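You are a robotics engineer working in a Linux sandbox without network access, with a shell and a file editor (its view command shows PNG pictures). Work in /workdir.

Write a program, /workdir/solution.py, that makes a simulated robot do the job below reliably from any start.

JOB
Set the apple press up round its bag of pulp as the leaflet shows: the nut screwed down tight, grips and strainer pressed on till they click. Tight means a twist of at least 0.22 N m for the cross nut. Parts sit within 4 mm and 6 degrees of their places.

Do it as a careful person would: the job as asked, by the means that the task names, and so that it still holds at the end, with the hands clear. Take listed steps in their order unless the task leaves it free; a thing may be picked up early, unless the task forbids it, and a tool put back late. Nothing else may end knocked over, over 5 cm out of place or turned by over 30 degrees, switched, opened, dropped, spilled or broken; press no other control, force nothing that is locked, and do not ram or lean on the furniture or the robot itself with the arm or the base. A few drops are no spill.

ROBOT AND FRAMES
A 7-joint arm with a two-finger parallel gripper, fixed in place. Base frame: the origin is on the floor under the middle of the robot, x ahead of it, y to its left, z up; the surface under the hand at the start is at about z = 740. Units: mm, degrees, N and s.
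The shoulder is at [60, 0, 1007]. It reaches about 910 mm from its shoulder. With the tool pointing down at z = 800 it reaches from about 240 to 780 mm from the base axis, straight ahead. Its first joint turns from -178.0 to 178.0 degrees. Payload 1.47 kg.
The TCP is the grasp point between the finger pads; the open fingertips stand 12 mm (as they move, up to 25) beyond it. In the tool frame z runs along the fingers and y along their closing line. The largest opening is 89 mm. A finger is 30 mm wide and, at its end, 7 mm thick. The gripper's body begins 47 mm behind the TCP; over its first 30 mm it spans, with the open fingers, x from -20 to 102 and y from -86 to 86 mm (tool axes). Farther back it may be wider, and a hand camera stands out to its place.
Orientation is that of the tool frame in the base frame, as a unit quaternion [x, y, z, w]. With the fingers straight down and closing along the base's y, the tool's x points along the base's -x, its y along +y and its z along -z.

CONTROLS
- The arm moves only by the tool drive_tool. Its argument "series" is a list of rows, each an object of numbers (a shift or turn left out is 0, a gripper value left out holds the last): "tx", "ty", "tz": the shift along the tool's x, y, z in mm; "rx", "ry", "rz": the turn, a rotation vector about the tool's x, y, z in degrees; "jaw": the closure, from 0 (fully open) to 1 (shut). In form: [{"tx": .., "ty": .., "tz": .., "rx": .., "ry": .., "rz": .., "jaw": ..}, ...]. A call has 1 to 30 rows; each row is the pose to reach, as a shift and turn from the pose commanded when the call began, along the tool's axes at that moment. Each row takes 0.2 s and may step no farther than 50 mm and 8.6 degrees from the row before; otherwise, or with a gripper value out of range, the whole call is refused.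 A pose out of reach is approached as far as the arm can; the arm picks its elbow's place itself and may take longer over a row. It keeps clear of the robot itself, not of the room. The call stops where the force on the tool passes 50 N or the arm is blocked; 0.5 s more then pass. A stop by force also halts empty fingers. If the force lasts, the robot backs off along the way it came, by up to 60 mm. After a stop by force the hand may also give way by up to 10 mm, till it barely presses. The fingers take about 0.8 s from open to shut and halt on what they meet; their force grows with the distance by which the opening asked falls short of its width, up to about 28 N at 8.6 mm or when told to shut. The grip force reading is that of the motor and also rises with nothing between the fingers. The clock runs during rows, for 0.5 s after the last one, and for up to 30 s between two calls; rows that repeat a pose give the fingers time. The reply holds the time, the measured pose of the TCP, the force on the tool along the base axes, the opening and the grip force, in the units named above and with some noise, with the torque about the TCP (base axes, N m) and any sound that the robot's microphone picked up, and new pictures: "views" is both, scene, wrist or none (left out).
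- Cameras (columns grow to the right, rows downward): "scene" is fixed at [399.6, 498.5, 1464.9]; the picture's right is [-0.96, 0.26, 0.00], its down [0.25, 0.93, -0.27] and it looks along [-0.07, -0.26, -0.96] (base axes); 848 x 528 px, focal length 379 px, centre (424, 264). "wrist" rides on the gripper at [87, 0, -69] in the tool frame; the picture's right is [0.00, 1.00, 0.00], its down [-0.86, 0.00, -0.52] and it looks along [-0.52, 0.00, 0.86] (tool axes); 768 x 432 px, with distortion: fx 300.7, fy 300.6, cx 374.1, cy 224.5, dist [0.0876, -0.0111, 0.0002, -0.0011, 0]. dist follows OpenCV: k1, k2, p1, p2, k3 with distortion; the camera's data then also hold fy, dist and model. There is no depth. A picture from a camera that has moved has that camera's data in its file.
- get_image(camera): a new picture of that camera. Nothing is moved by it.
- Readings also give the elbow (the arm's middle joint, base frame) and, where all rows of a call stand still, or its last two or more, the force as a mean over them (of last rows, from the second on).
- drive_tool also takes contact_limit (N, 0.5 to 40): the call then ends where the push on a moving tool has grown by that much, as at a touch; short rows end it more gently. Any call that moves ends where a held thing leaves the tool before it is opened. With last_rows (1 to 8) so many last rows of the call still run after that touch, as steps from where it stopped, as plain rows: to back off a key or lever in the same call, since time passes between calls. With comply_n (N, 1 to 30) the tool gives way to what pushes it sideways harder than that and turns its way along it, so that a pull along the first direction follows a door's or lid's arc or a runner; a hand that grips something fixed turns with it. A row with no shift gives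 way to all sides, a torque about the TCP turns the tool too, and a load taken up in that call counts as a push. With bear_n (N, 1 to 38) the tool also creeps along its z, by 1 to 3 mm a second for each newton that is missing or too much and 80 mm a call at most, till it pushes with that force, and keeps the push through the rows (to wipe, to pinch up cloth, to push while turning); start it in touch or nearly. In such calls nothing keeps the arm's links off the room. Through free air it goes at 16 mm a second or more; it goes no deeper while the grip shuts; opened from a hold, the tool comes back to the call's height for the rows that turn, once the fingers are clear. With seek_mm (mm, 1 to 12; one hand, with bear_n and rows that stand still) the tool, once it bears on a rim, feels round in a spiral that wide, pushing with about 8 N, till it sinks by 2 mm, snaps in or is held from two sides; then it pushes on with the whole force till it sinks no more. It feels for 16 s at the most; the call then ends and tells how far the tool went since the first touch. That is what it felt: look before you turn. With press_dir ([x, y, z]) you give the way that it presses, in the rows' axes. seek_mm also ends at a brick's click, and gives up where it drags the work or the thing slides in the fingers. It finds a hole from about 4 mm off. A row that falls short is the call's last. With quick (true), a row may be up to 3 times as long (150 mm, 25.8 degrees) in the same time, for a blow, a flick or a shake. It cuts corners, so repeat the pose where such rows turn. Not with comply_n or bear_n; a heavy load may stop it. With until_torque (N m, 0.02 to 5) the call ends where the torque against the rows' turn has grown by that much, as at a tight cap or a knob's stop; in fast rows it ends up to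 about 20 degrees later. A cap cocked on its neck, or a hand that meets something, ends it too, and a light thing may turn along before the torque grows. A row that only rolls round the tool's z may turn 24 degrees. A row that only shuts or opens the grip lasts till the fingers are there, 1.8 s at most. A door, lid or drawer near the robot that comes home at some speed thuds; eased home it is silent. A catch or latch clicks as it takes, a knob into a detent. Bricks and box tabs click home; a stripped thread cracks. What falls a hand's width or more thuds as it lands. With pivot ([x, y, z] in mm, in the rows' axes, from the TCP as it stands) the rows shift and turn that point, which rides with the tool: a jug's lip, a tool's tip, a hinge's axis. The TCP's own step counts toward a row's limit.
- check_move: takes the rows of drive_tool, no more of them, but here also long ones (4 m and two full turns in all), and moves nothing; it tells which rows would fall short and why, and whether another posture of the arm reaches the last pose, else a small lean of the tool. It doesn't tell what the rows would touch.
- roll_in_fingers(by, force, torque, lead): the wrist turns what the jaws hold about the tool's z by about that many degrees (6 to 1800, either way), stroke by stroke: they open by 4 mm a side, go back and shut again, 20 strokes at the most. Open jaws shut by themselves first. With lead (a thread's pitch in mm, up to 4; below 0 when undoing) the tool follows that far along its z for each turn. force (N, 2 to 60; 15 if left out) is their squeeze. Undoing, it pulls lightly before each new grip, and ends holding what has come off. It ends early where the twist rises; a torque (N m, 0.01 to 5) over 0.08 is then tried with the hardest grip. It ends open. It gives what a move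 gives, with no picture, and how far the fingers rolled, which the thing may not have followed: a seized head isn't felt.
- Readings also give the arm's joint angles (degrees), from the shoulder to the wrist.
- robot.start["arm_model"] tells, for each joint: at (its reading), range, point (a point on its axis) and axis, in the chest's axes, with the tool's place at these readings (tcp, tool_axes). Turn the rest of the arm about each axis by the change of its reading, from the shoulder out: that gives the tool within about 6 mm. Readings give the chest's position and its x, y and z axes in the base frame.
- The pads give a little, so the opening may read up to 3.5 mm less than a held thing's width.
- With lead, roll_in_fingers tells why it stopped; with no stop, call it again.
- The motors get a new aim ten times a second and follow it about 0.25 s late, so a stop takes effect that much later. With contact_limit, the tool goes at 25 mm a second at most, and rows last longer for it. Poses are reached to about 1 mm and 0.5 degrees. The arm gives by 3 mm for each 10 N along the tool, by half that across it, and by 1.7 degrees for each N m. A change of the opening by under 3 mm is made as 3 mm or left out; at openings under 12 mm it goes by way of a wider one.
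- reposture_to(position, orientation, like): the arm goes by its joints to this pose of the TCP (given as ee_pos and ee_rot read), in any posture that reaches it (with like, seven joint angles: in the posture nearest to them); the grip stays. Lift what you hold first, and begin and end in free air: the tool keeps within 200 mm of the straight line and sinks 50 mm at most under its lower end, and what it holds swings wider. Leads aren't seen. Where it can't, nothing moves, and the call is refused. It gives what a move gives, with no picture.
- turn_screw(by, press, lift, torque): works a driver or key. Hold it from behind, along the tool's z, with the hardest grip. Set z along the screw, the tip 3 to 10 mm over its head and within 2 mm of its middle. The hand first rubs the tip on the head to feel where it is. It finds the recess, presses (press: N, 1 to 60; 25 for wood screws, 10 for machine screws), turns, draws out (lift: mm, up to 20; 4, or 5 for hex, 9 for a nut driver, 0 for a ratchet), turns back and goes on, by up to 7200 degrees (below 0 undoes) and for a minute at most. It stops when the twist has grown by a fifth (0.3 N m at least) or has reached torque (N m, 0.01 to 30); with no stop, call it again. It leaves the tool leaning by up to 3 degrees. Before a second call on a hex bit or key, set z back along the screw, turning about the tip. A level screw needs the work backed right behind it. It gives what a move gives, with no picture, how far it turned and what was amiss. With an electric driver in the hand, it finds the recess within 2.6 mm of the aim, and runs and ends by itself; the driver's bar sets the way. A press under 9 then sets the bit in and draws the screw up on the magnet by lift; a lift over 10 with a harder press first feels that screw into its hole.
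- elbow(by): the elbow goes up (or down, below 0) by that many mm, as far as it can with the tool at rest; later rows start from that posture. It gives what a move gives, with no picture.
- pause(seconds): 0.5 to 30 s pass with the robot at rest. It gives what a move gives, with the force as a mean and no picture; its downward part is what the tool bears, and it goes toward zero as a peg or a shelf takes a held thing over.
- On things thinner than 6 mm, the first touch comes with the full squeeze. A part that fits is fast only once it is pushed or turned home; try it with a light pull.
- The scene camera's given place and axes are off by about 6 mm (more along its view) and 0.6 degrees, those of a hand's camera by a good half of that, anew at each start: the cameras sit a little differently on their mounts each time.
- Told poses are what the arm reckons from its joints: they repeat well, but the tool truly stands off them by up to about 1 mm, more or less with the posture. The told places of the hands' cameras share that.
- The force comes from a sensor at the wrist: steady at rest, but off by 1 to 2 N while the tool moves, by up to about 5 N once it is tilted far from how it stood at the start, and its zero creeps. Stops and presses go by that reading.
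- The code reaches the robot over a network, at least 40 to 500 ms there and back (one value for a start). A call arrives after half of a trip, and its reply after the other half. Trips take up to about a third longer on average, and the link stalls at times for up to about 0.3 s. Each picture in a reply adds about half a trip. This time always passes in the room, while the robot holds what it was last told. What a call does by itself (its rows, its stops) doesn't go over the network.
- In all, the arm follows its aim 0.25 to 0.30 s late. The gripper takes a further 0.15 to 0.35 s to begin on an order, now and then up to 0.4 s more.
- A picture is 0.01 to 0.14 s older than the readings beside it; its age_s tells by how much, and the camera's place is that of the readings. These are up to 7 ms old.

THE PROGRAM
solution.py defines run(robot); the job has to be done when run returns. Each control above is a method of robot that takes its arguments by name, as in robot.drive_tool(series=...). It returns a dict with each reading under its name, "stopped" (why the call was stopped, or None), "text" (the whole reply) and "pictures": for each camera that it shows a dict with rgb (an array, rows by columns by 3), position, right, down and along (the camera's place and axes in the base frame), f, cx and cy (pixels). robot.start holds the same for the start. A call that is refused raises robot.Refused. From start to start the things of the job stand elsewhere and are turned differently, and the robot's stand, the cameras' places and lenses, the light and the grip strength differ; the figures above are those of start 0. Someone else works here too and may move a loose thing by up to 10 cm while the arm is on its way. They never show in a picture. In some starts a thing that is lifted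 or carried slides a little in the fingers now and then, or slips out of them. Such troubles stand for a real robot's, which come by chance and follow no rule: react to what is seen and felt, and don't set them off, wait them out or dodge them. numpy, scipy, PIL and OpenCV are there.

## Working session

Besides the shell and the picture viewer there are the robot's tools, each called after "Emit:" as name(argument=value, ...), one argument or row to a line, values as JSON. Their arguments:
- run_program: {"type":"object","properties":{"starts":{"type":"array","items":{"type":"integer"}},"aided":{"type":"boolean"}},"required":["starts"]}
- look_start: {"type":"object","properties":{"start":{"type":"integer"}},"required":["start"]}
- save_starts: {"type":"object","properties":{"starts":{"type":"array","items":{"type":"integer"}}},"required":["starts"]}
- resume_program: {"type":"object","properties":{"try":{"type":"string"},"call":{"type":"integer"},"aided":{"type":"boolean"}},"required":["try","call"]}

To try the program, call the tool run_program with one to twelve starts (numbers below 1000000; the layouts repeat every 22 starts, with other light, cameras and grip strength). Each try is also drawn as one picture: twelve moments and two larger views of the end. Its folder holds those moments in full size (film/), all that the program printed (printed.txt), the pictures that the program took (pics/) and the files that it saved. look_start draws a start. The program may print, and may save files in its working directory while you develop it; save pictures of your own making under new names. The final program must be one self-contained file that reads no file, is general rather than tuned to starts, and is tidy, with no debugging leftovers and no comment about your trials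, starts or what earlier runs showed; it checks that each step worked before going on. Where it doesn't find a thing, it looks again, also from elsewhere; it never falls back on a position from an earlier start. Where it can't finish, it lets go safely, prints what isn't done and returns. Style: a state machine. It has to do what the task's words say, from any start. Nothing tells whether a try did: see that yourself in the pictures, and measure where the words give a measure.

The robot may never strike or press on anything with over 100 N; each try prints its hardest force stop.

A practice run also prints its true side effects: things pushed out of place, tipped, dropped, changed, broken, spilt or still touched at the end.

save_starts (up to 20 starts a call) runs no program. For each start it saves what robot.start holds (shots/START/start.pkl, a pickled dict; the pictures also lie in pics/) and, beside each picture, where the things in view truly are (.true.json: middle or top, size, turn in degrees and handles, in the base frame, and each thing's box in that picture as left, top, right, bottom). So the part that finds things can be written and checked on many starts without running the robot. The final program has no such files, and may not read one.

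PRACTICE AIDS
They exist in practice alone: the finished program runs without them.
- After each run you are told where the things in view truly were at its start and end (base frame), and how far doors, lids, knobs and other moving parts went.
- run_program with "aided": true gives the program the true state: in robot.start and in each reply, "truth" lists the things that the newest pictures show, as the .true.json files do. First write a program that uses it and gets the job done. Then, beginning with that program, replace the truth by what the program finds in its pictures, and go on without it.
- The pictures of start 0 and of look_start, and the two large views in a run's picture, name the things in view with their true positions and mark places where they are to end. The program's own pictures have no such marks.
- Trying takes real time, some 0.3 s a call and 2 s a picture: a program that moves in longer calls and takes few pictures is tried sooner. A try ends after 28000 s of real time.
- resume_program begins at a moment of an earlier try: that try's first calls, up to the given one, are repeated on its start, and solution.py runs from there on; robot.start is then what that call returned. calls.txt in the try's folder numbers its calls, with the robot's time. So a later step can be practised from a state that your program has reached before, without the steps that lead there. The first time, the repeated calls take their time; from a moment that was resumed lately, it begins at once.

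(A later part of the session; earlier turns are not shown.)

Emit:
run_program(
  starts=[3,5,7,8,19,35],
  aided=true,
)

```text
start 3: the program ran to its end; ended at 54 s after 21 calls; force stops 0; side effects: none; picture: runs/008_start3/film.png
truly, at the start (base frame, mm): half plate middle [488.0, 240.0, 758.0], turned -47.0 degrees; half plate middle [607.0, 301.0, 758.0], turned -49.0 degrees; press block middle [320.0, 211.0, 752.0], turned 52.0 degrees; press block middle [374.0, 181.0, 752.0], turned 43.0 degrees; press block middle [427.0, 117.0, 752.0], turned 35.0 degrees; press block middle [304.0, 275.0, 752.0], turned 40.0 degrees; press block middle [476.0, 51.0, 752.0], turned 43.0 degrees; press block middle [538.0, 8.0, 752.0], turned -106.0 degrees; thrust plate middle [648.0, 118.0, 753.0], turned 132.0 degrees; blue juice dish middle [145.0, 363.0, 762.0], turned 16.0 degrees; green basket half middle [257.0, 737.0, 792.0], turned -34.0 degrees; red basket half middle [135.0, 571.0, 792.0], turned 125.0 degrees; basket pin middle [46.0, 730.0, 795.0], turned -45.0 degrees; basket pin middle [85.0, 769.0, 795.0], turned -45.0 degrees; cross nut middle [-34.0, 540.0, 760.0], turned -49.0 degrees; outlet strainer middle [8.0, 692.0, 791.0], turned -45.0 degrees
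truly, at the end (base frame, mm): half plate middle [488.0, 240.0, 758.0], turned -47.0 degrees; half plate middle [607.0, 301.0, 758.0], turned -49.0 degrees; press block middle [320.0, 211.0, 752.0], turned 52.0 degrees; press block middle [374.0, 181.0, 752.0], turned 43.0 degrees; press block middle [427.0, 117.0, 752.0], turned 35.0 degrees; press block middle [304.0, 275.0, 752.0], turned 40.0 degrees; press block middle [476.0, 51.0, 752.0], turned 43.0 degrees; press block middle [538.0, 8.0, 752.0], turned -106.0 degrees; thrust plate middle [648.0, 118.0, 753.0], turned 132.0 degrees; blue juice dish middle [145.0, 363.0, 762.0], turned 16.0 degrees; green basket half middle [257.0, 737.0, 792.0], turned -34.0 degrees; red basket half middle [135.0, 571.0, 792.0], turned 125.0 degrees; basket pin middle [46.0, 730.0, 795.0], turned -45.0 degrees; basket pin middle [85.0, 769.0, 795.0], turned -45.0 degrees; cross nut middle [-34.0, 540.0, 760.0], turned -49.0 degrees; outlet strainer middle [8.0, 692.0, 791.0], turned -45.0 degrees
['stopped', 'text', 'taken', 'truth', 'pictures']
mid 49.655702362389064
[-9.900e+00 -4.420e+01 -4.000e-01  1.363e+02 -2.000e-01  5.010e+01
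  1.000e-01]
[ 20. -44.   0. 137.  -0.  50.   0.] [-10.  -0.   7.  -0.   9.   0.  -7.] [ 0.4 -0.8  0.5 -0.4  0.1 -0.2] None
[ 50. -44.   0. 137.  -0.  50.   0.] [-21.  -1.  14.  -1.  19.   2. -14.] [ 0.4  0.3  1.5 -0.3 -0.2  0.1] None
[ 80. -44.   0. 137.  -0.  50.   0.] [-33.  -4.  21.  -1.  29.   6. -22.] [-0.6 -0.1  1.7 -0.5 -0.1 -0. ] None
[110. -44.   0. 137.  -0.  50.   0.] [-17.  -1.  11.  -0.  15.   1. -12.] [-0.7  0.6  1.8 -0.3 -0.1  0.1] None
[ 55. -16.   0. 124.  -0.  41.   0.] [ 3.  0. -2. -0. -1. -0.  1.] [ 0.2  1.2  1.2 -0.3  0.  -0. ] None
[43. 20.  0. 71. -0. 89. 74.] [ 5.  0. -7. -0.  2. -0. -1.] [ 1.2 -1.   0.6  0.1  0.1 -0.1] None
[ 50.  -6.   0. 104.  -0.  82. 155.] [ 6.  0. -6. -0. -1. -0.  0.] [-0.7 -0.8  0.5  0.3  0.  -0.1] None
[ 66.  20.   0.  71.   0.  89. -74.] [-13.   1.  18.  -0.  -6.   0.   4.] [-0.7  1.   1.9  0.3  0.   0.2] None

start 5: the program crashed; ended at 1 s after 2 calls; force stops 0; side effects: none; picture: runs/008_start5/film.png
truly, at the start (base frame, mm): half plate middle [484.0, -226.0, 758.0], turned -84.0 degrees; half plate middle [610.0, -213.0, 758.0], turned -117.0 degrees; press block middle [350.0, -100.0, 752.0], turned -162.0 degrees; press block middle [325.0, -291.0, 752.0], turned 8.0 degrees; press block middle [345.0, -247.0, 752.0], turned 0.0 degrees; press block middle [336.0, -533.0, 752.0], turned 163.0 degrees; press block middle [417.0, -368.0, 752.0], turned -5.0 degrees; press block middle [347.0, -465.0, 752.0], turned -8.0 degrees; thrust plate middle [611.0, -483.0, 753.0], turned -86.0 degrees; blue juice dish middle [310.0, 308.0, 762.0], turned 28.0 degrees; green basket half middle [758.0, 220.0, 792.0], turned -8.0 degrees; red basket half middle [493.0, 268.0, 792.0],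 turned -61.0 degrees; basket pin middle [499.0, 433.0, 795.0], turned -90.0 degrees; basket pin middle [554.0, 433.0, 795.0], turned -90.0 degrees; cross nut middle [362.0, 527.0, 755.0], turned 161.0 degrees; outlet strainer middle [445.0, 433.0, 791.0], turned -90.0 degrees
truly, at the end (base frame, mm): half plate middle [484.0, -226.0, 758.0], turned -84.0 degrees; half plate middle [610.0, -213.0, 758.0], turned -117.0 degrees; press block middle [350.0, -100.0, 752.0], turned -162.0 degrees; press block middle [325.0, -291.0, 752.0], turned 8.0 degrees; press block middle [345.0, -247.0, 752.0], turned 0.0 degrees; press block middle [336.0, -533.0, 752.0], turned 163.0 degrees; press block middle [417.0, -368.0, 752.0], turned -5.0 degrees; press block middle [347.0, -465.0, 752.0], turned -8.0 degrees; thrust plate middle [611.0, -483.0, 753.0], turned -86.0 degrees; blue juice dish middle [310.0, 308.0, 762.0], turned 28.0 degrees; green basket half middle [758.0, 220.0, 792.0], turned -8.0 degrees; red basket half middle [493.0, 268.0, 792.0], turned -61.0 degrees; basket pin middle [499.0, 433.0, 795.0], turned -90.0 degrees; basket pin middle [554.0, 433.0, 795.0], turned -90.0 degrees; cross nut middle [362.0, 527.0, 755.0], turned 161.0 degrees; outlet strainer middle [445.0, 433.0, 791.0], turned -90.0 degrees
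['stopped', 'text', 'taken', 'truth', 'pictures']
mid -6.461151051821311
Traceback (most recent call last):
  File "solution.py", line 717, in run
    arm.reposture(views[0],K.solve(views[0])[0][0]);print(arm.joints);shot()
    ~~~~~~~~~~~~~^^^^^^^^^^^^^^^^^^^^^^^^^^^^^^^^^^
  File "solution.py", line 692, in reposture
    self.note(self.robot.reposture_to(position=goal[:3, 3].tolist(), like=[float(j) for j in joints],
              ~~~~~~~~~~~~~~~~~~~~~~~^^^^^^^^^^^^^^^^^^^^^^^^^^^^^^^^^^^^^^^^^^^^^^^^^^^^^^^^^^^^^^^^
Refused: it found no way there; nothing moved

start 7: the program ran to its end; ended at 57 s after 21 calls; force stops 0; side effects: none; picture: runs/008_start7/film.png
truly, at the start (base frame, mm): half plate middle [505.0, 225.0, 758.0], turned -44.0 degrees; half plate middle [600.0, 294.0, 758.0], turned -48.0 degrees; press block middle [358.0, 175.0, 752.0], turned 38.0 degrees; press block middle [293.0, 231.0, 752.0], turned 24.0 degrees; press block middle [424.0, 122.0, 752.0], turned 65.0 degrees; press block middle [483.0, 63.0, 752.0], turned 44.0 degrees; press block middle [573.0, 40.0, 752.0], turned 55.0 degrees; press block middle [759.0, 16.0, 752.0], turned 60.0 degrees; thrust plate middle [690.0, 116.0, 753.0], turned -125.0 degrees; blue juice dish middle [143.0, 387.0, 762.0], turned 24.0 degrees; green basket half middle [373.0, 610.0, 792.0], turned -115.0 degrees; red basket half middle [175.0, 536.0, 792.0], turned 138.0 degrees; basket pin middle [82.0, 694.0, 795.0], turned -45.0 degrees; basket pin middle [121.0, 733.0, 795.0], turned -45.0 degrees; cross nut middle [220.0, 813.0, 755.0], turned 163.0 degrees; outlet strainer middle [44.0, 656.0, 791.0], turned -45.0 degrees
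truly, at the end (base frame, mm): half plate middle [505.0, 225.0, 758.0], turned -44.0 degrees; half plate middle [600.0, 294.0, 758.0], turned -48.0 degrees; press block middle [358.0, 175.0, 752.0], turned 38.0 degrees; press block middle [293.0, 231.0, 752.0], turned 24.0 degrees; press block middle [424.0, 122.0, 752.0], turned 65.0 degrees; press block middle [483.0, 63.0, 752.0], turned 44.0 degrees; press block middle [573.0, 40.0, 752.0], turned 55.0 degrees; press block middle [759.0, 16.0, 752.0], turned 60.0 degrees; thrust plate middle [690.0, 116.0, 753.0], turned -125.0 degrees; blue juice dish middle [143.0, 387.0, 762.0], turned 24.0 degrees; green basket half middle [373.0, 610.0, 792.0], turned -115.0 degrees; red basket half middle [175.0, 536.0, 792.0], turned 138.0 degrees; basket pin middle [82.0, 694.0, 795.0], turned -45.0 degrees; basket pin middle [121.0, 733.0, 795.0], turned -45.0 degrees; cross nut middle [220.0, 813.0, 755.0], turned 163.0 degrees; outlet strainer middle [44.0, 656.0, 791.0], turned -45.0 degrees
['stopped', 'text', 'taken', 'truth', 'pictures']
mid 41.905672509104875
[ 99.9 -44.2   1.5 136.4   1.7  49.8  -1.4]
[ 72. -44.   0. 136.   0.  50.  -0.] [ 8. -0. -5.  0. -7.  0.  6.] [-1.   0.5  0.5  0.1 -0.2 -0. ] None
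[ 42. -44.   0. 136.   0.  50.  -0.] [ 20.  -1. -13.  -0. -17.   2.  14.] [-0.6  0.1  0.8  0.3 -0.2 -0. ] None
[ 12. -44.   0. 136.   0.  50.  -0.] [ 30.  -4. -20.  -1. -26.   5.  20.] [-0.8  1.1  0.6  0.5 -0.3 -0.1] None
[-18. -44.   0. 136.   0.  50.  -0.] [ 42.  -7. -26.  -2. -37.  10.  29.] [-0.3  1.   0.5 -0.1 -0.3  0.1] None
[ 49. -17.   0. 125.   0.  41.  -0.] [ 20.  -1. -18.   0. -10.   0.   7.] [-1.1  0.4  0.6  0.1  0.   0.1] None
[38. 19.  0. 73.  0. 88. 74.] [ 22.   2. -29.   0.  10.   0.  -6.] [-0.5  0.8  1.8 -0.2  0.1  0.1] None
[ 44.  -7.   0. 105.  -0.  82. 155.] [ 27.  -1. -25.   0.  -3.  -0.   3.] [0.7 0.4 2.2 0.1 0.2 0.2] None
[ 60.  19.   0.  73.   0.  88. -74.] [ 5.  0. -6. -0.  2.  0. -1.] [-0.1 -0.1  1.6  0.5 -0.1  0.4] None

start 8: the program ran to its end; ended at 49 s after 21 calls; force stops 0; side effects: none; picture: runs/008_start8/film.png
truly, at the start (base frame, mm): half plate middle [444.0, -386.0, 758.0], turned -90.0 degrees; half plate middle [559.0, -317.0, 758.0], turned -71.0 degrees; press block middle [264.0, -164.0, 752.0], turned 124.0 degrees; press block middle [314.0, 31.0, 752.0], turned 79.0 degrees; press block middle [467.0, -495.0, 752.0], turned 175.0 degrees; press block middle [311.0, -582.0, 752.0], turned 0.0 degrees; press block middle [314.0, -454.0, 752.0], turned 7.0 degrees; press block middle [313.0, -303.0, 752.0], turned 47.0 degrees; thrust plate middle [459.0, -598.0, 753.0], turned -115.0 degrees; blue juice dish middle [337.0, 423.0, 762.0], turned -57.0 degrees; green basket half middle [622.0, 193.0, 792.0], turned 127.0 degrees; red basket half middle [423.0, 183.0, 792.0], turned 99.0 degrees; basket pin middle [449.0, 333.0, 795.0], turned -90.0 degrees; basket pin middle [504.0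, 333.0, 795.0], turned -90.0 degrees; cross nut middle [272.0, 177.0, 755.0], turned -125.0 degrees; outlet strainer middle [395.0, 333.0, 791.0], turned -90.0 degrees
truly, at the end (base frame, mm): half plate middle [444.0, -386.0, 758.0], turned -90.0 degrees; half plate middle [559.0, -317.0, 758.0], turned -71.0 degrees; press block middle [264.0, -164.0, 752.0], turned 124.0 degrees; press block middle [314.0, 31.0, 752.0], turned 79.0 degrees; press block middle [467.0, -495.0, 752.0], turned 175.0 degrees; press block middle [311.0, -582.0, 752.0], turned 0.0 degrees; press block middle [314.0, -454.0, 752.0], turned 7.0 degrees; press block middle [313.0, -303.0, 752.0], turned 47.0 degrees; thrust plate middle [459.0, -598.0, 753.0], turned -115.0 degrees; blue juice dish middle [337.0, 423.0, 762.0], turned -57.0 degrees; green basket half middle [622.0, 193.0, 792.0], turned 127.0 degrees; red basket half middle [423.0, 183.0, 792.0], turned 99.0 degrees; basket pin middle [449.0, 333.0, 795.0], turned -90.0 degrees; basket pin middle [504.0, 333.0, 795.0], turned -90.0 degrees; cross nut middle [272.0, 177.0, 755.0], turned -125.0 degrees; outlet strainer middle [395.0, 333.0, 791.0], turned -90.0 degrees
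['stopped', 'text', 'taken', 'truth', 'pictures']
mid -5.682967482688646
[ 53.  -44.3   0.9 136.4   1.1  50.   -1. ]
[ 24. -44.   0. 136.   0.  50.  -0.] [ 9. -1. -6.  0. -8.  0.  6.] [-1.2  0.2  0.5  0.2 -0.1  0.2] None
[ -6. -44.   0. 136.   0.  50.  -0.] [ 20.  -2. -13.  -0. -17.   2.  14.] [-2.3  0.1  1.3  0.2 -0.2  0.2] None
[-36. -44.   0. 136.   0.  50.  -0.] [ 32.  -4. -20.  -1. -28.   6.  22.] [-1.9  0.5  1.7  0.2 -0.3  0.2] None
[-66. -44.   0. 136.   0.  50.  -0.] [ 43.  -8. -26.  -2. -38.  11.  29.] [-2.6  1.1  1.1 -0.1 -0.3  0.1] None
[-14. -39.   0. 142.   0.  46.  -0.] [ 25.  -3. -19.  -0. -22.   3.  17.] [-2.3 -0.5  1.5  0.  -0.1  0.1] None
[-27.  -4.   0. 101.   0.  82.  71.] [ 24.  -1. -23.   1.  -2.  -0.   1.] [-0.2  1.9  2.7 -0.2  0.   0. ] None
[-20. -27.   0. 123.   0.  84. 154.] [10. -1. -8.  0. -4.  0.  4.] [ 1.3  0.8  2.  -0.2 -0.   0.1] None
[  0.  -4.   0. 101.   0.  82. -71.] [ 26.  -0. -24.   0.  -2.   0.   1.] [ 0.6 -0.8  2.5  0.4 -0.1 -0.1] None

start 19: the program ran to its end; ended at 52 s after 21 calls; force stops 0; side effects: none; picture: runs/008_start19/film.png
truly, at the start (base frame, mm): half plate middle [190.0, -496.0, 758.0], turned -140.0 degrees; half plate middle [311.0, -548.0, 758.0], turned -115.0 degrees; press block middle [234.0, -183.0, 752.0], turned 59.0 degrees; press block middle [153.0, -325.0, 752.0], turned -63.0 degrees; press block middle [117.0, -396.0, 752.0], turned -43.0 degrees; press block middle [74.0, -434.0, 752.0], turned -54.0 degrees; press block middle [22.0, -485.0, 752.0], turned -53.0 degrees; press block middle [-90.0, -518.0, 752.0], turned 43.0 degrees; thrust plate middle [138.0, -693.0, 753.0], turned -109.0 degrees; blue juice dish middle [553.0, -188.0, 762.0], turned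 -53.0 degrees; green basket half middle [732.0, -227.0, 792.0], turned 64.0 degrees; red basket half middle [728.0, 83.0, 792.0], turned -44.0 degrees; basket pin middle [694.0, -11.0, 795.0], turned -135.0 degrees; basket pin middle [733.0, -49.0, 795.0], turned -135.0 degrees; cross nut middle [474.0, -65.0, 755.0], turned 5.0 degrees; outlet strainer middle [656.0, 27.0, 791.0], turned -135.0 degrees
truly, at the end (base frame, mm): half plate middle [190.0, -496.0, 758.0], turned -140.0 degrees; half plate middle [311.0, -548.0, 758.0], turned -115.0 degrees; press block middle [234.0, -183.0, 752.0], turned 59.0 degrees; press block middle [153.0, -325.0, 752.0], turned -63.0 degrees; press block middle [117.0, -396.0, 752.0], turned -43.0 degrees; press block middle [74.0, -434.0, 752.0], turned -54.0 degrees; press block middle [22.0, -485.0, 752.0], turned -53.0 degrees; press block middle [-90.0, -518.0, 752.0], turned 43.0 degrees; thrust plate middle [138.0, -693.0, 753.0], turned -109.0 degrees; blue juice dish middle [553.0, -188.0, 762.0], turned -53.0 degrees; green basket half middle [732.0, -227.0, 792.0], turned 64.0 degrees; red basket half middle [728.0, 83.0, 792.0], turned -44.0 degrees; basket pin middle [733.0, -49.0, 795.0], turned -135.0 degrees; cross nut middle [474.0, -65.0, 755.0], turned 5.0 degrees; yellow grip middle [-4.0, -635.0, 752.0], turned -30.0 degrees; yellow grip middle [-14.0, -373.0, 752.0], turned -174.0 degrees
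['stopped', 'text', 'taken', 'truth', 'pictures']
mid -46.915367375085246
[ 1.280e+01 -4.420e+01  2.000e-01  1.363e+02  1.000e-01  5.000e+01
 -4.000e-01]
[-17. -44.   0. 137.   0.  50.  -0.] [10. -1. -7.  0. -9.  1.  7.] [-2.2  0.8  0.4  0.4 -0.2  0.6] None
[-47. -44.   0. 137.   0.  50.  -0.] [ 23.  -2. -15.  -0. -21.   3.  17.] [-2.9  0.9  0.9  0.1 -0.1  0.5] None
[-77. -44.   0. 137.   0.  50.  -0.] [ 56. -13. -31.  -3. -48.  18.  36.] [-3.3  2.3  1.4 -0.2 -0.2  0.2] None
[-107.  -44.    0.  137.    0.   50.   -0.] [ 84. -29. -34.  -6. -67.  42.  49.] [-3.8  3.5  1.5 -0.2 -0.3  0.3] None
[-44. -27.   0. 134.   0.  43.  -0.] [ 72. -25. -50.  -4. -56.  23.  41.] [-3.8  0.5  1.8 -0.1 -0.4  0.2] None
[-57.   7.   0.  89.   0.  84.  73.] [115. -32. -97.  -0. -24.   5.  17.] [ 0.8  2.8  3.3 -0.3 -0.4  0.2] None
[-50. -17.   0. 115.   0.  82. 154.] [ 57. -10. -45.   0. -18.   3.  17.] [ 3.1  0.2  2.8 -0.4 -0.2  0.2] None
[-32.   7.   0.  89.   0.  84. -73.] [117. -54. -79.  -3. -46.  17.  32.] [-1.8 -1.5  2.6  0.5  0.2  0.4] None

start 35: the program ran to its end; ended at 50 s after 21 calls; force stops 0; side effects: none; picture: runs/008_start35/film.png
truly, at the start (base frame, mm): half plate middle [571.0, 173.0, 758.0], turned -43.0 degrees; half plate middle [629.0, 293.0, 758.0], turned -44.0 degrees; press block middle [359.0, 192.0, 752.0], turned 70.0 degrees; press block middle [225.0, 287.0, 752.0], turned -81.0 degrees; press block middle [412.0, 144.0, 752.0], turned 35.0 degrees; press block middle [513.0, 50.0, 752.0], turned 81.0 degrees; press block middle [792.0, 197.0, 752.0], turned -37.0 degrees; press block middle [580.0, -73.0, 752.0], turned 165.0 degrees; thrust plate middle [690.0, 30.0, 753.0], turned -12.0 degrees; blue juice dish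 middle [189.0, 431.0, 762.0], turned -148.0 degrees; green basket half middle [492.0, 560.0, 792.0], turned 152.0 degrees; red basket half middle [233.0, 675.0, 792.0], turned 49.0 degrees; basket pin middle [82.0, 694.0, 795.0], turned -45.0 degrees; basket pin middle [121.0, 733.0, 795.0], turned -45.0 degrees; cross nut middle [64.0, 491.0, 755.0], turned 72.0 degrees; outlet strainer middle [44.0, 656.0, 791.0], turned -45.0 degrees
truly, at the end (base frame, mm): half plate middle [571.0, 173.0, 758.0], turned -43.0 degrees; half plate middle [629.0, 293.0, 758.0], turned -44.0 degrees; press block middle [359.0, 192.0, 752.0], turned 70.0 degrees; press block middle [225.0, 287.0, 752.0], turned -81.0 degrees; press block middle [412.0, 144.0, 752.0], turned 35.0 degrees; press block middle [513.0, 50.0, 752.0], turned 81.0 degrees; press block middle [792.0, 197.0, 752.0], turned -37.0 degrees; press block middle [580.0, -73.0, 752.0], turned 165.0 degrees; thrust plate middle [690.0, 30.0, 753.0], turned -12.0 degrees; blue juice dish middle [189.0, 431.0, 762.0], turned -148.0 degrees; green basket half middle [492.0, 560.0, 792.0], turned 152.0 degrees; red basket half middle [233.0, 675.0, 792.0], turned 49.0 degrees; basket pin middle [82.0, 694.0, 795.0], turned -45.0 degrees; basket pin middle [121.0, 733.0, 795.0], turned -45.0 degrees; cross nut middle [64.0, 491.0, 755.0], turned 72.0 degrees; outlet strainer middle [44.0, 656.0, 791.0], turned -45.0 degrees
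['stopped', 'text', 'taken', 'truth', 'pictures']
mid 44.37094420224011
[102.2 -44.5   1.6 136.7   1.7  49.6  -1.3]
[ 74. -44.   0. 137.   0.  50.  -0.] [ 8.  0. -6. -1. -7.  1.  5.] [ 0.4  0.4  0.4  0.3 -0.4  0. ] None
[ 44. -44.   0. 137.   0.  50.  -0.] [ 19.  -1. -13.  -1. -17.   2.  13.] [ 0.9 -0.1  0.  -0.1 -0.1 -0.3] None
[ 14. -44.   0. 137.   0.  50.  -0.] [ 31.  -3. -20.  -2. -27.   6.  21.] [ 0.9 -0.6 -0.4 -0.  -0.3 -0.4] None
[-16. -44.   0. 137.   0.  50.  -0.] [ 43.  -7. -26.  -3. -37.  10.  28.] [ 1.5 -1.2 -0.4 -0.1 -0.2 -0.4] None
[ 49. -17.   0. 125.   0.  41.  -0.] [ 23.  -1. -21.  -1. -11.   1.   7.] [ 0.5 -0.1  0.3  0.1 -0.4 -0.3] None
[38. 19.  0. 74.  0. 88. 74.] [ 23.   3. -30.  -1.  10.   1.  -7.] [-0.5 -1.   0.4 -0.2  0.2 -0.2] None
[ 44.  -7.   0. 105.   0.  82. 155.] [ 29.  -1. -27.  -0.  -4.   0.   3.] [-0.8  0.1 -0.2  0.2  0.1 -0.4] None
[ 60.  19.   0.  74.   0.  88. -74.] [ 6.  0. -7. -0.  2.  0. -2.] [ 0.4  0.6  1.6  0.2 -0.2 -0.4] None
```

```bash
cd /workdir && ls && cat build.sh && wc -l src/* && cat src/a_geometry.py
```

```text
__pycache__
build.sh
dev
pics
runs
shots
solution.py
src
start0
tmp
#!/bin/sh
cd /workdir; cat src/[a-z]_*.py "$@" > solution.py; python3 -m py_compile solution.py && wc -l solution.py
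  165 src/a_geometry.py
  143 src/b_parts.py
  241 src/c_pictures.py
  150 src/e_arm.py
  699 total
"""Sets the apple press up round its bag of pulp, in the leaflet's order.

Lengths are in mm and angles in degrees; a pose is a 4 x 4 matrix in the base frame.
"""
import itertools

import cv2
import numpy as np
from scipy.spatial import ConvexHull
from scipy.spatial.transform import Rotation

BENCH_Z = 740.0


# ---------------------------------------------------------------- poses

def shift(x=0.0, y=0.0, z=0.0):
    T = np.eye(4)
    T[:3, 3] = x, y, z
    return T


def turn(x=0.0, y=0.0, z=0.0):
    """The pose of a rotation vector."""
    T = np.eye(4)
    T[:3, :3] = cv2.Rodrigues(np.radians([x, y, z]))[0]
    return T


def nudge(v):
    return shift(*v[:3]) @ turn(*v[3:6])


def inverse(T):
    out = np.eye(4)
    out[:3, :3] = T[:3, :3].T
    out[:3, 3] = -T[:3, :3].T @ T[:3, 3]
    return out


def apply(T, points):
    return np.asarray(points, float) @ T[:3, :3].T + T[:3, 3]


def as_vector(T):
    """The shift and rotation vector that nudge() turns into T."""
    return np.r_[T[:3, 3], Rotation.from_matrix(T[:3, :3]).as_rotvec(degrees=True)]


def length(v):
    return np.linalg.norm(v, axis=-1)


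def unit(v):
    return v / np.maximum(length(v), 1e-9)[..., None]


def wrap(angle):
    return (angle + 180.0) % 360.0 - 180.0


def bearing(v):
    return np.degrees(np.arctan2(v[1], v[0]))


def angle_between(a, b):
    return np.degrees(np.arccos(np.clip(unit(a) @ unit(b), -1, 1)))


def blend(A, B, share):
    """The pose that share of the way from A to B."""
    return A @ nudge(as_vector(inverse(A) @ B) * share)


# ---------------------------------------------------------------- shapes

def arc(radius, first=0.0, last=360.0, centre=(0.0, 0.0)):
    count = int(np.ceil(abs(last - first) / np.clip(55 / np.sqrt(radius), 5, 20)))
    a = np.radians(np.linspace(first, last, count + 1))
    return np.c_[np.cos(a), np.sin(a)] * radius + centre


def level(outline, z):
    return np.c_[outline, np.full(len(outline), float(z))]


def prism(outline, low, high):
    return np.r_[level(outline, low), level(outline, high)]


def box(xs, ys, zs):
    return np.array(list(itertools.product(xs, ys, zs)), float)


def lathe(*rings, centre=(0.0, 0.0)):
    """A convex turned body from (radius, height) pairs."""
    circle = arc(rings[0][0]) / rings[0][0]
    return np.vstack([level(circle * radius + centre, z) for radius, z in rings])


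def sector(inner, outer, first, last, low, high):
    return prism(np.r_[arc(outer, first, last), arc(inner, first, last)[[0, -1]]], low, high)


class Shape:
    """A rigid thing made of convex solids, each (corners, colour), and of marks on its faces,
    each (line, normal).  It knows its edges, what it hides and how far points are from it."""

    def __init__(self, solids, marks=(), step=3.0):
        hulls = [ConvexHull(corners) for corners, _ in solids]
        faces = [np.unique(hull.equations.round(5) + 0.0, axis=0) for hull in hulls]
        self.solids = [(hull.points[hull.vertices], colour) for hull, (_, colour) in zip(hulls, solids)]
        self.planes = np.vstack(faces).astype(np.float32)
        self.firsts = np.cumsum([0] + [len(f) for f in faces[:-1]])
        self.palette = sorted({colour for _, colour in solids})
        self.corners = np.vstack([corners for corners, _ in self.solids])
        self.low, self.high = self.corners.min(0), self.corners.max(0)
        self.middle = (self.low + self.high) / 2
        self.radius = length(self.corners - self.middle).max()
        edges = [edge for hull, (_, colour) in zip(hulls, solids) for edge in self._edges(hull, colour)]
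        edges += [(a, b, normal, normal, -1, True) for line, normal in marks for a, b in zip(line, line[1:])]
        self._sample(edges, step)

    @staticmethod
    def _edges(hull, colour):
        for i, (triangle, neighbours) in enumerate(zip(hull.simplices, hull.neighbors)):
            for k, j in enumerate(neighbours):
                one, other = hull.equations[i, :3], hull.equations[j, :3]
                if i < j and one @ other < 0.99995:
                    a, b = hull.points[np.delete(triangle, k)]
                    yield a, b, one, other, colour, one @ other < 0.6

    def _sample(self, edges, step):
        rows = []
        for a, b, one, other, colour, sharp in edges:
            count = max(1, int(round(length(b - a) / step)))
            for share in (np.arange(count) + 0.5) / count:
                rows.append(np.r_[a + (b - a) * share, unit(b - a), one, other, colour, sharp])
        rows = np.array(rows)
        point, one, other = rows[:, 0:3], rows[:, 6:9], rows[:, 9:12]
        cosine = (one * other).sum(1, keepdims=True)
        bare = np.ones(len(rows), bool)
        for normal, away in ((one, other), (other, one)):
            bare &= self.distance(point + 0.2 * normal - 0.3 * unit(away - cosine * normal)) > 0
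        rows = rows[bare]
        self.points, self.tangents = rows[:, 0:3], rows[:, 3:6]
        self.normals = rows[:, 6:12].reshape(-1, 2, 3)
        self.colours, self.sharp = rows[:, 12].astype(int), rows[:, 13] > 0

    def distance(self, points):
        """A lower bound of each point's distance; below 0 inside."""
        height = points.astype(np.float32) @ self.planes[:, :3].T + self.planes[:, 3]
        return np.maximum.reduceat(height, self.firsts, axis=1).min(1)

    def first_hit(self, eye, points):
        """For the rays from the eye through the points: the share of the way at which each
        meets the shape (infinite if it doesn't), and the colour that it meets."""
        height = self.planes[:, :3] @ eye.astype(np.float32) + self.planes[:, 3]
        slope = (points - eye).astype(np.float32) @ self.planes[:, :3].T
        slope[slope == 0] = 1e-9
        share = -height / slope
        enter = np.maximum.reduceat(np.where(slope < 0, share, 0), self.firsts, axis=1)
        leave = np.minimum.reduceat(np.where(slope > 0, share, np.inf), self.firsts, axis=1)
        enter[enter >= leave] = np.inf
        return enter.min(1), np.array([colour for _, colour in self.solids])[enter.argmin(1)]
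```

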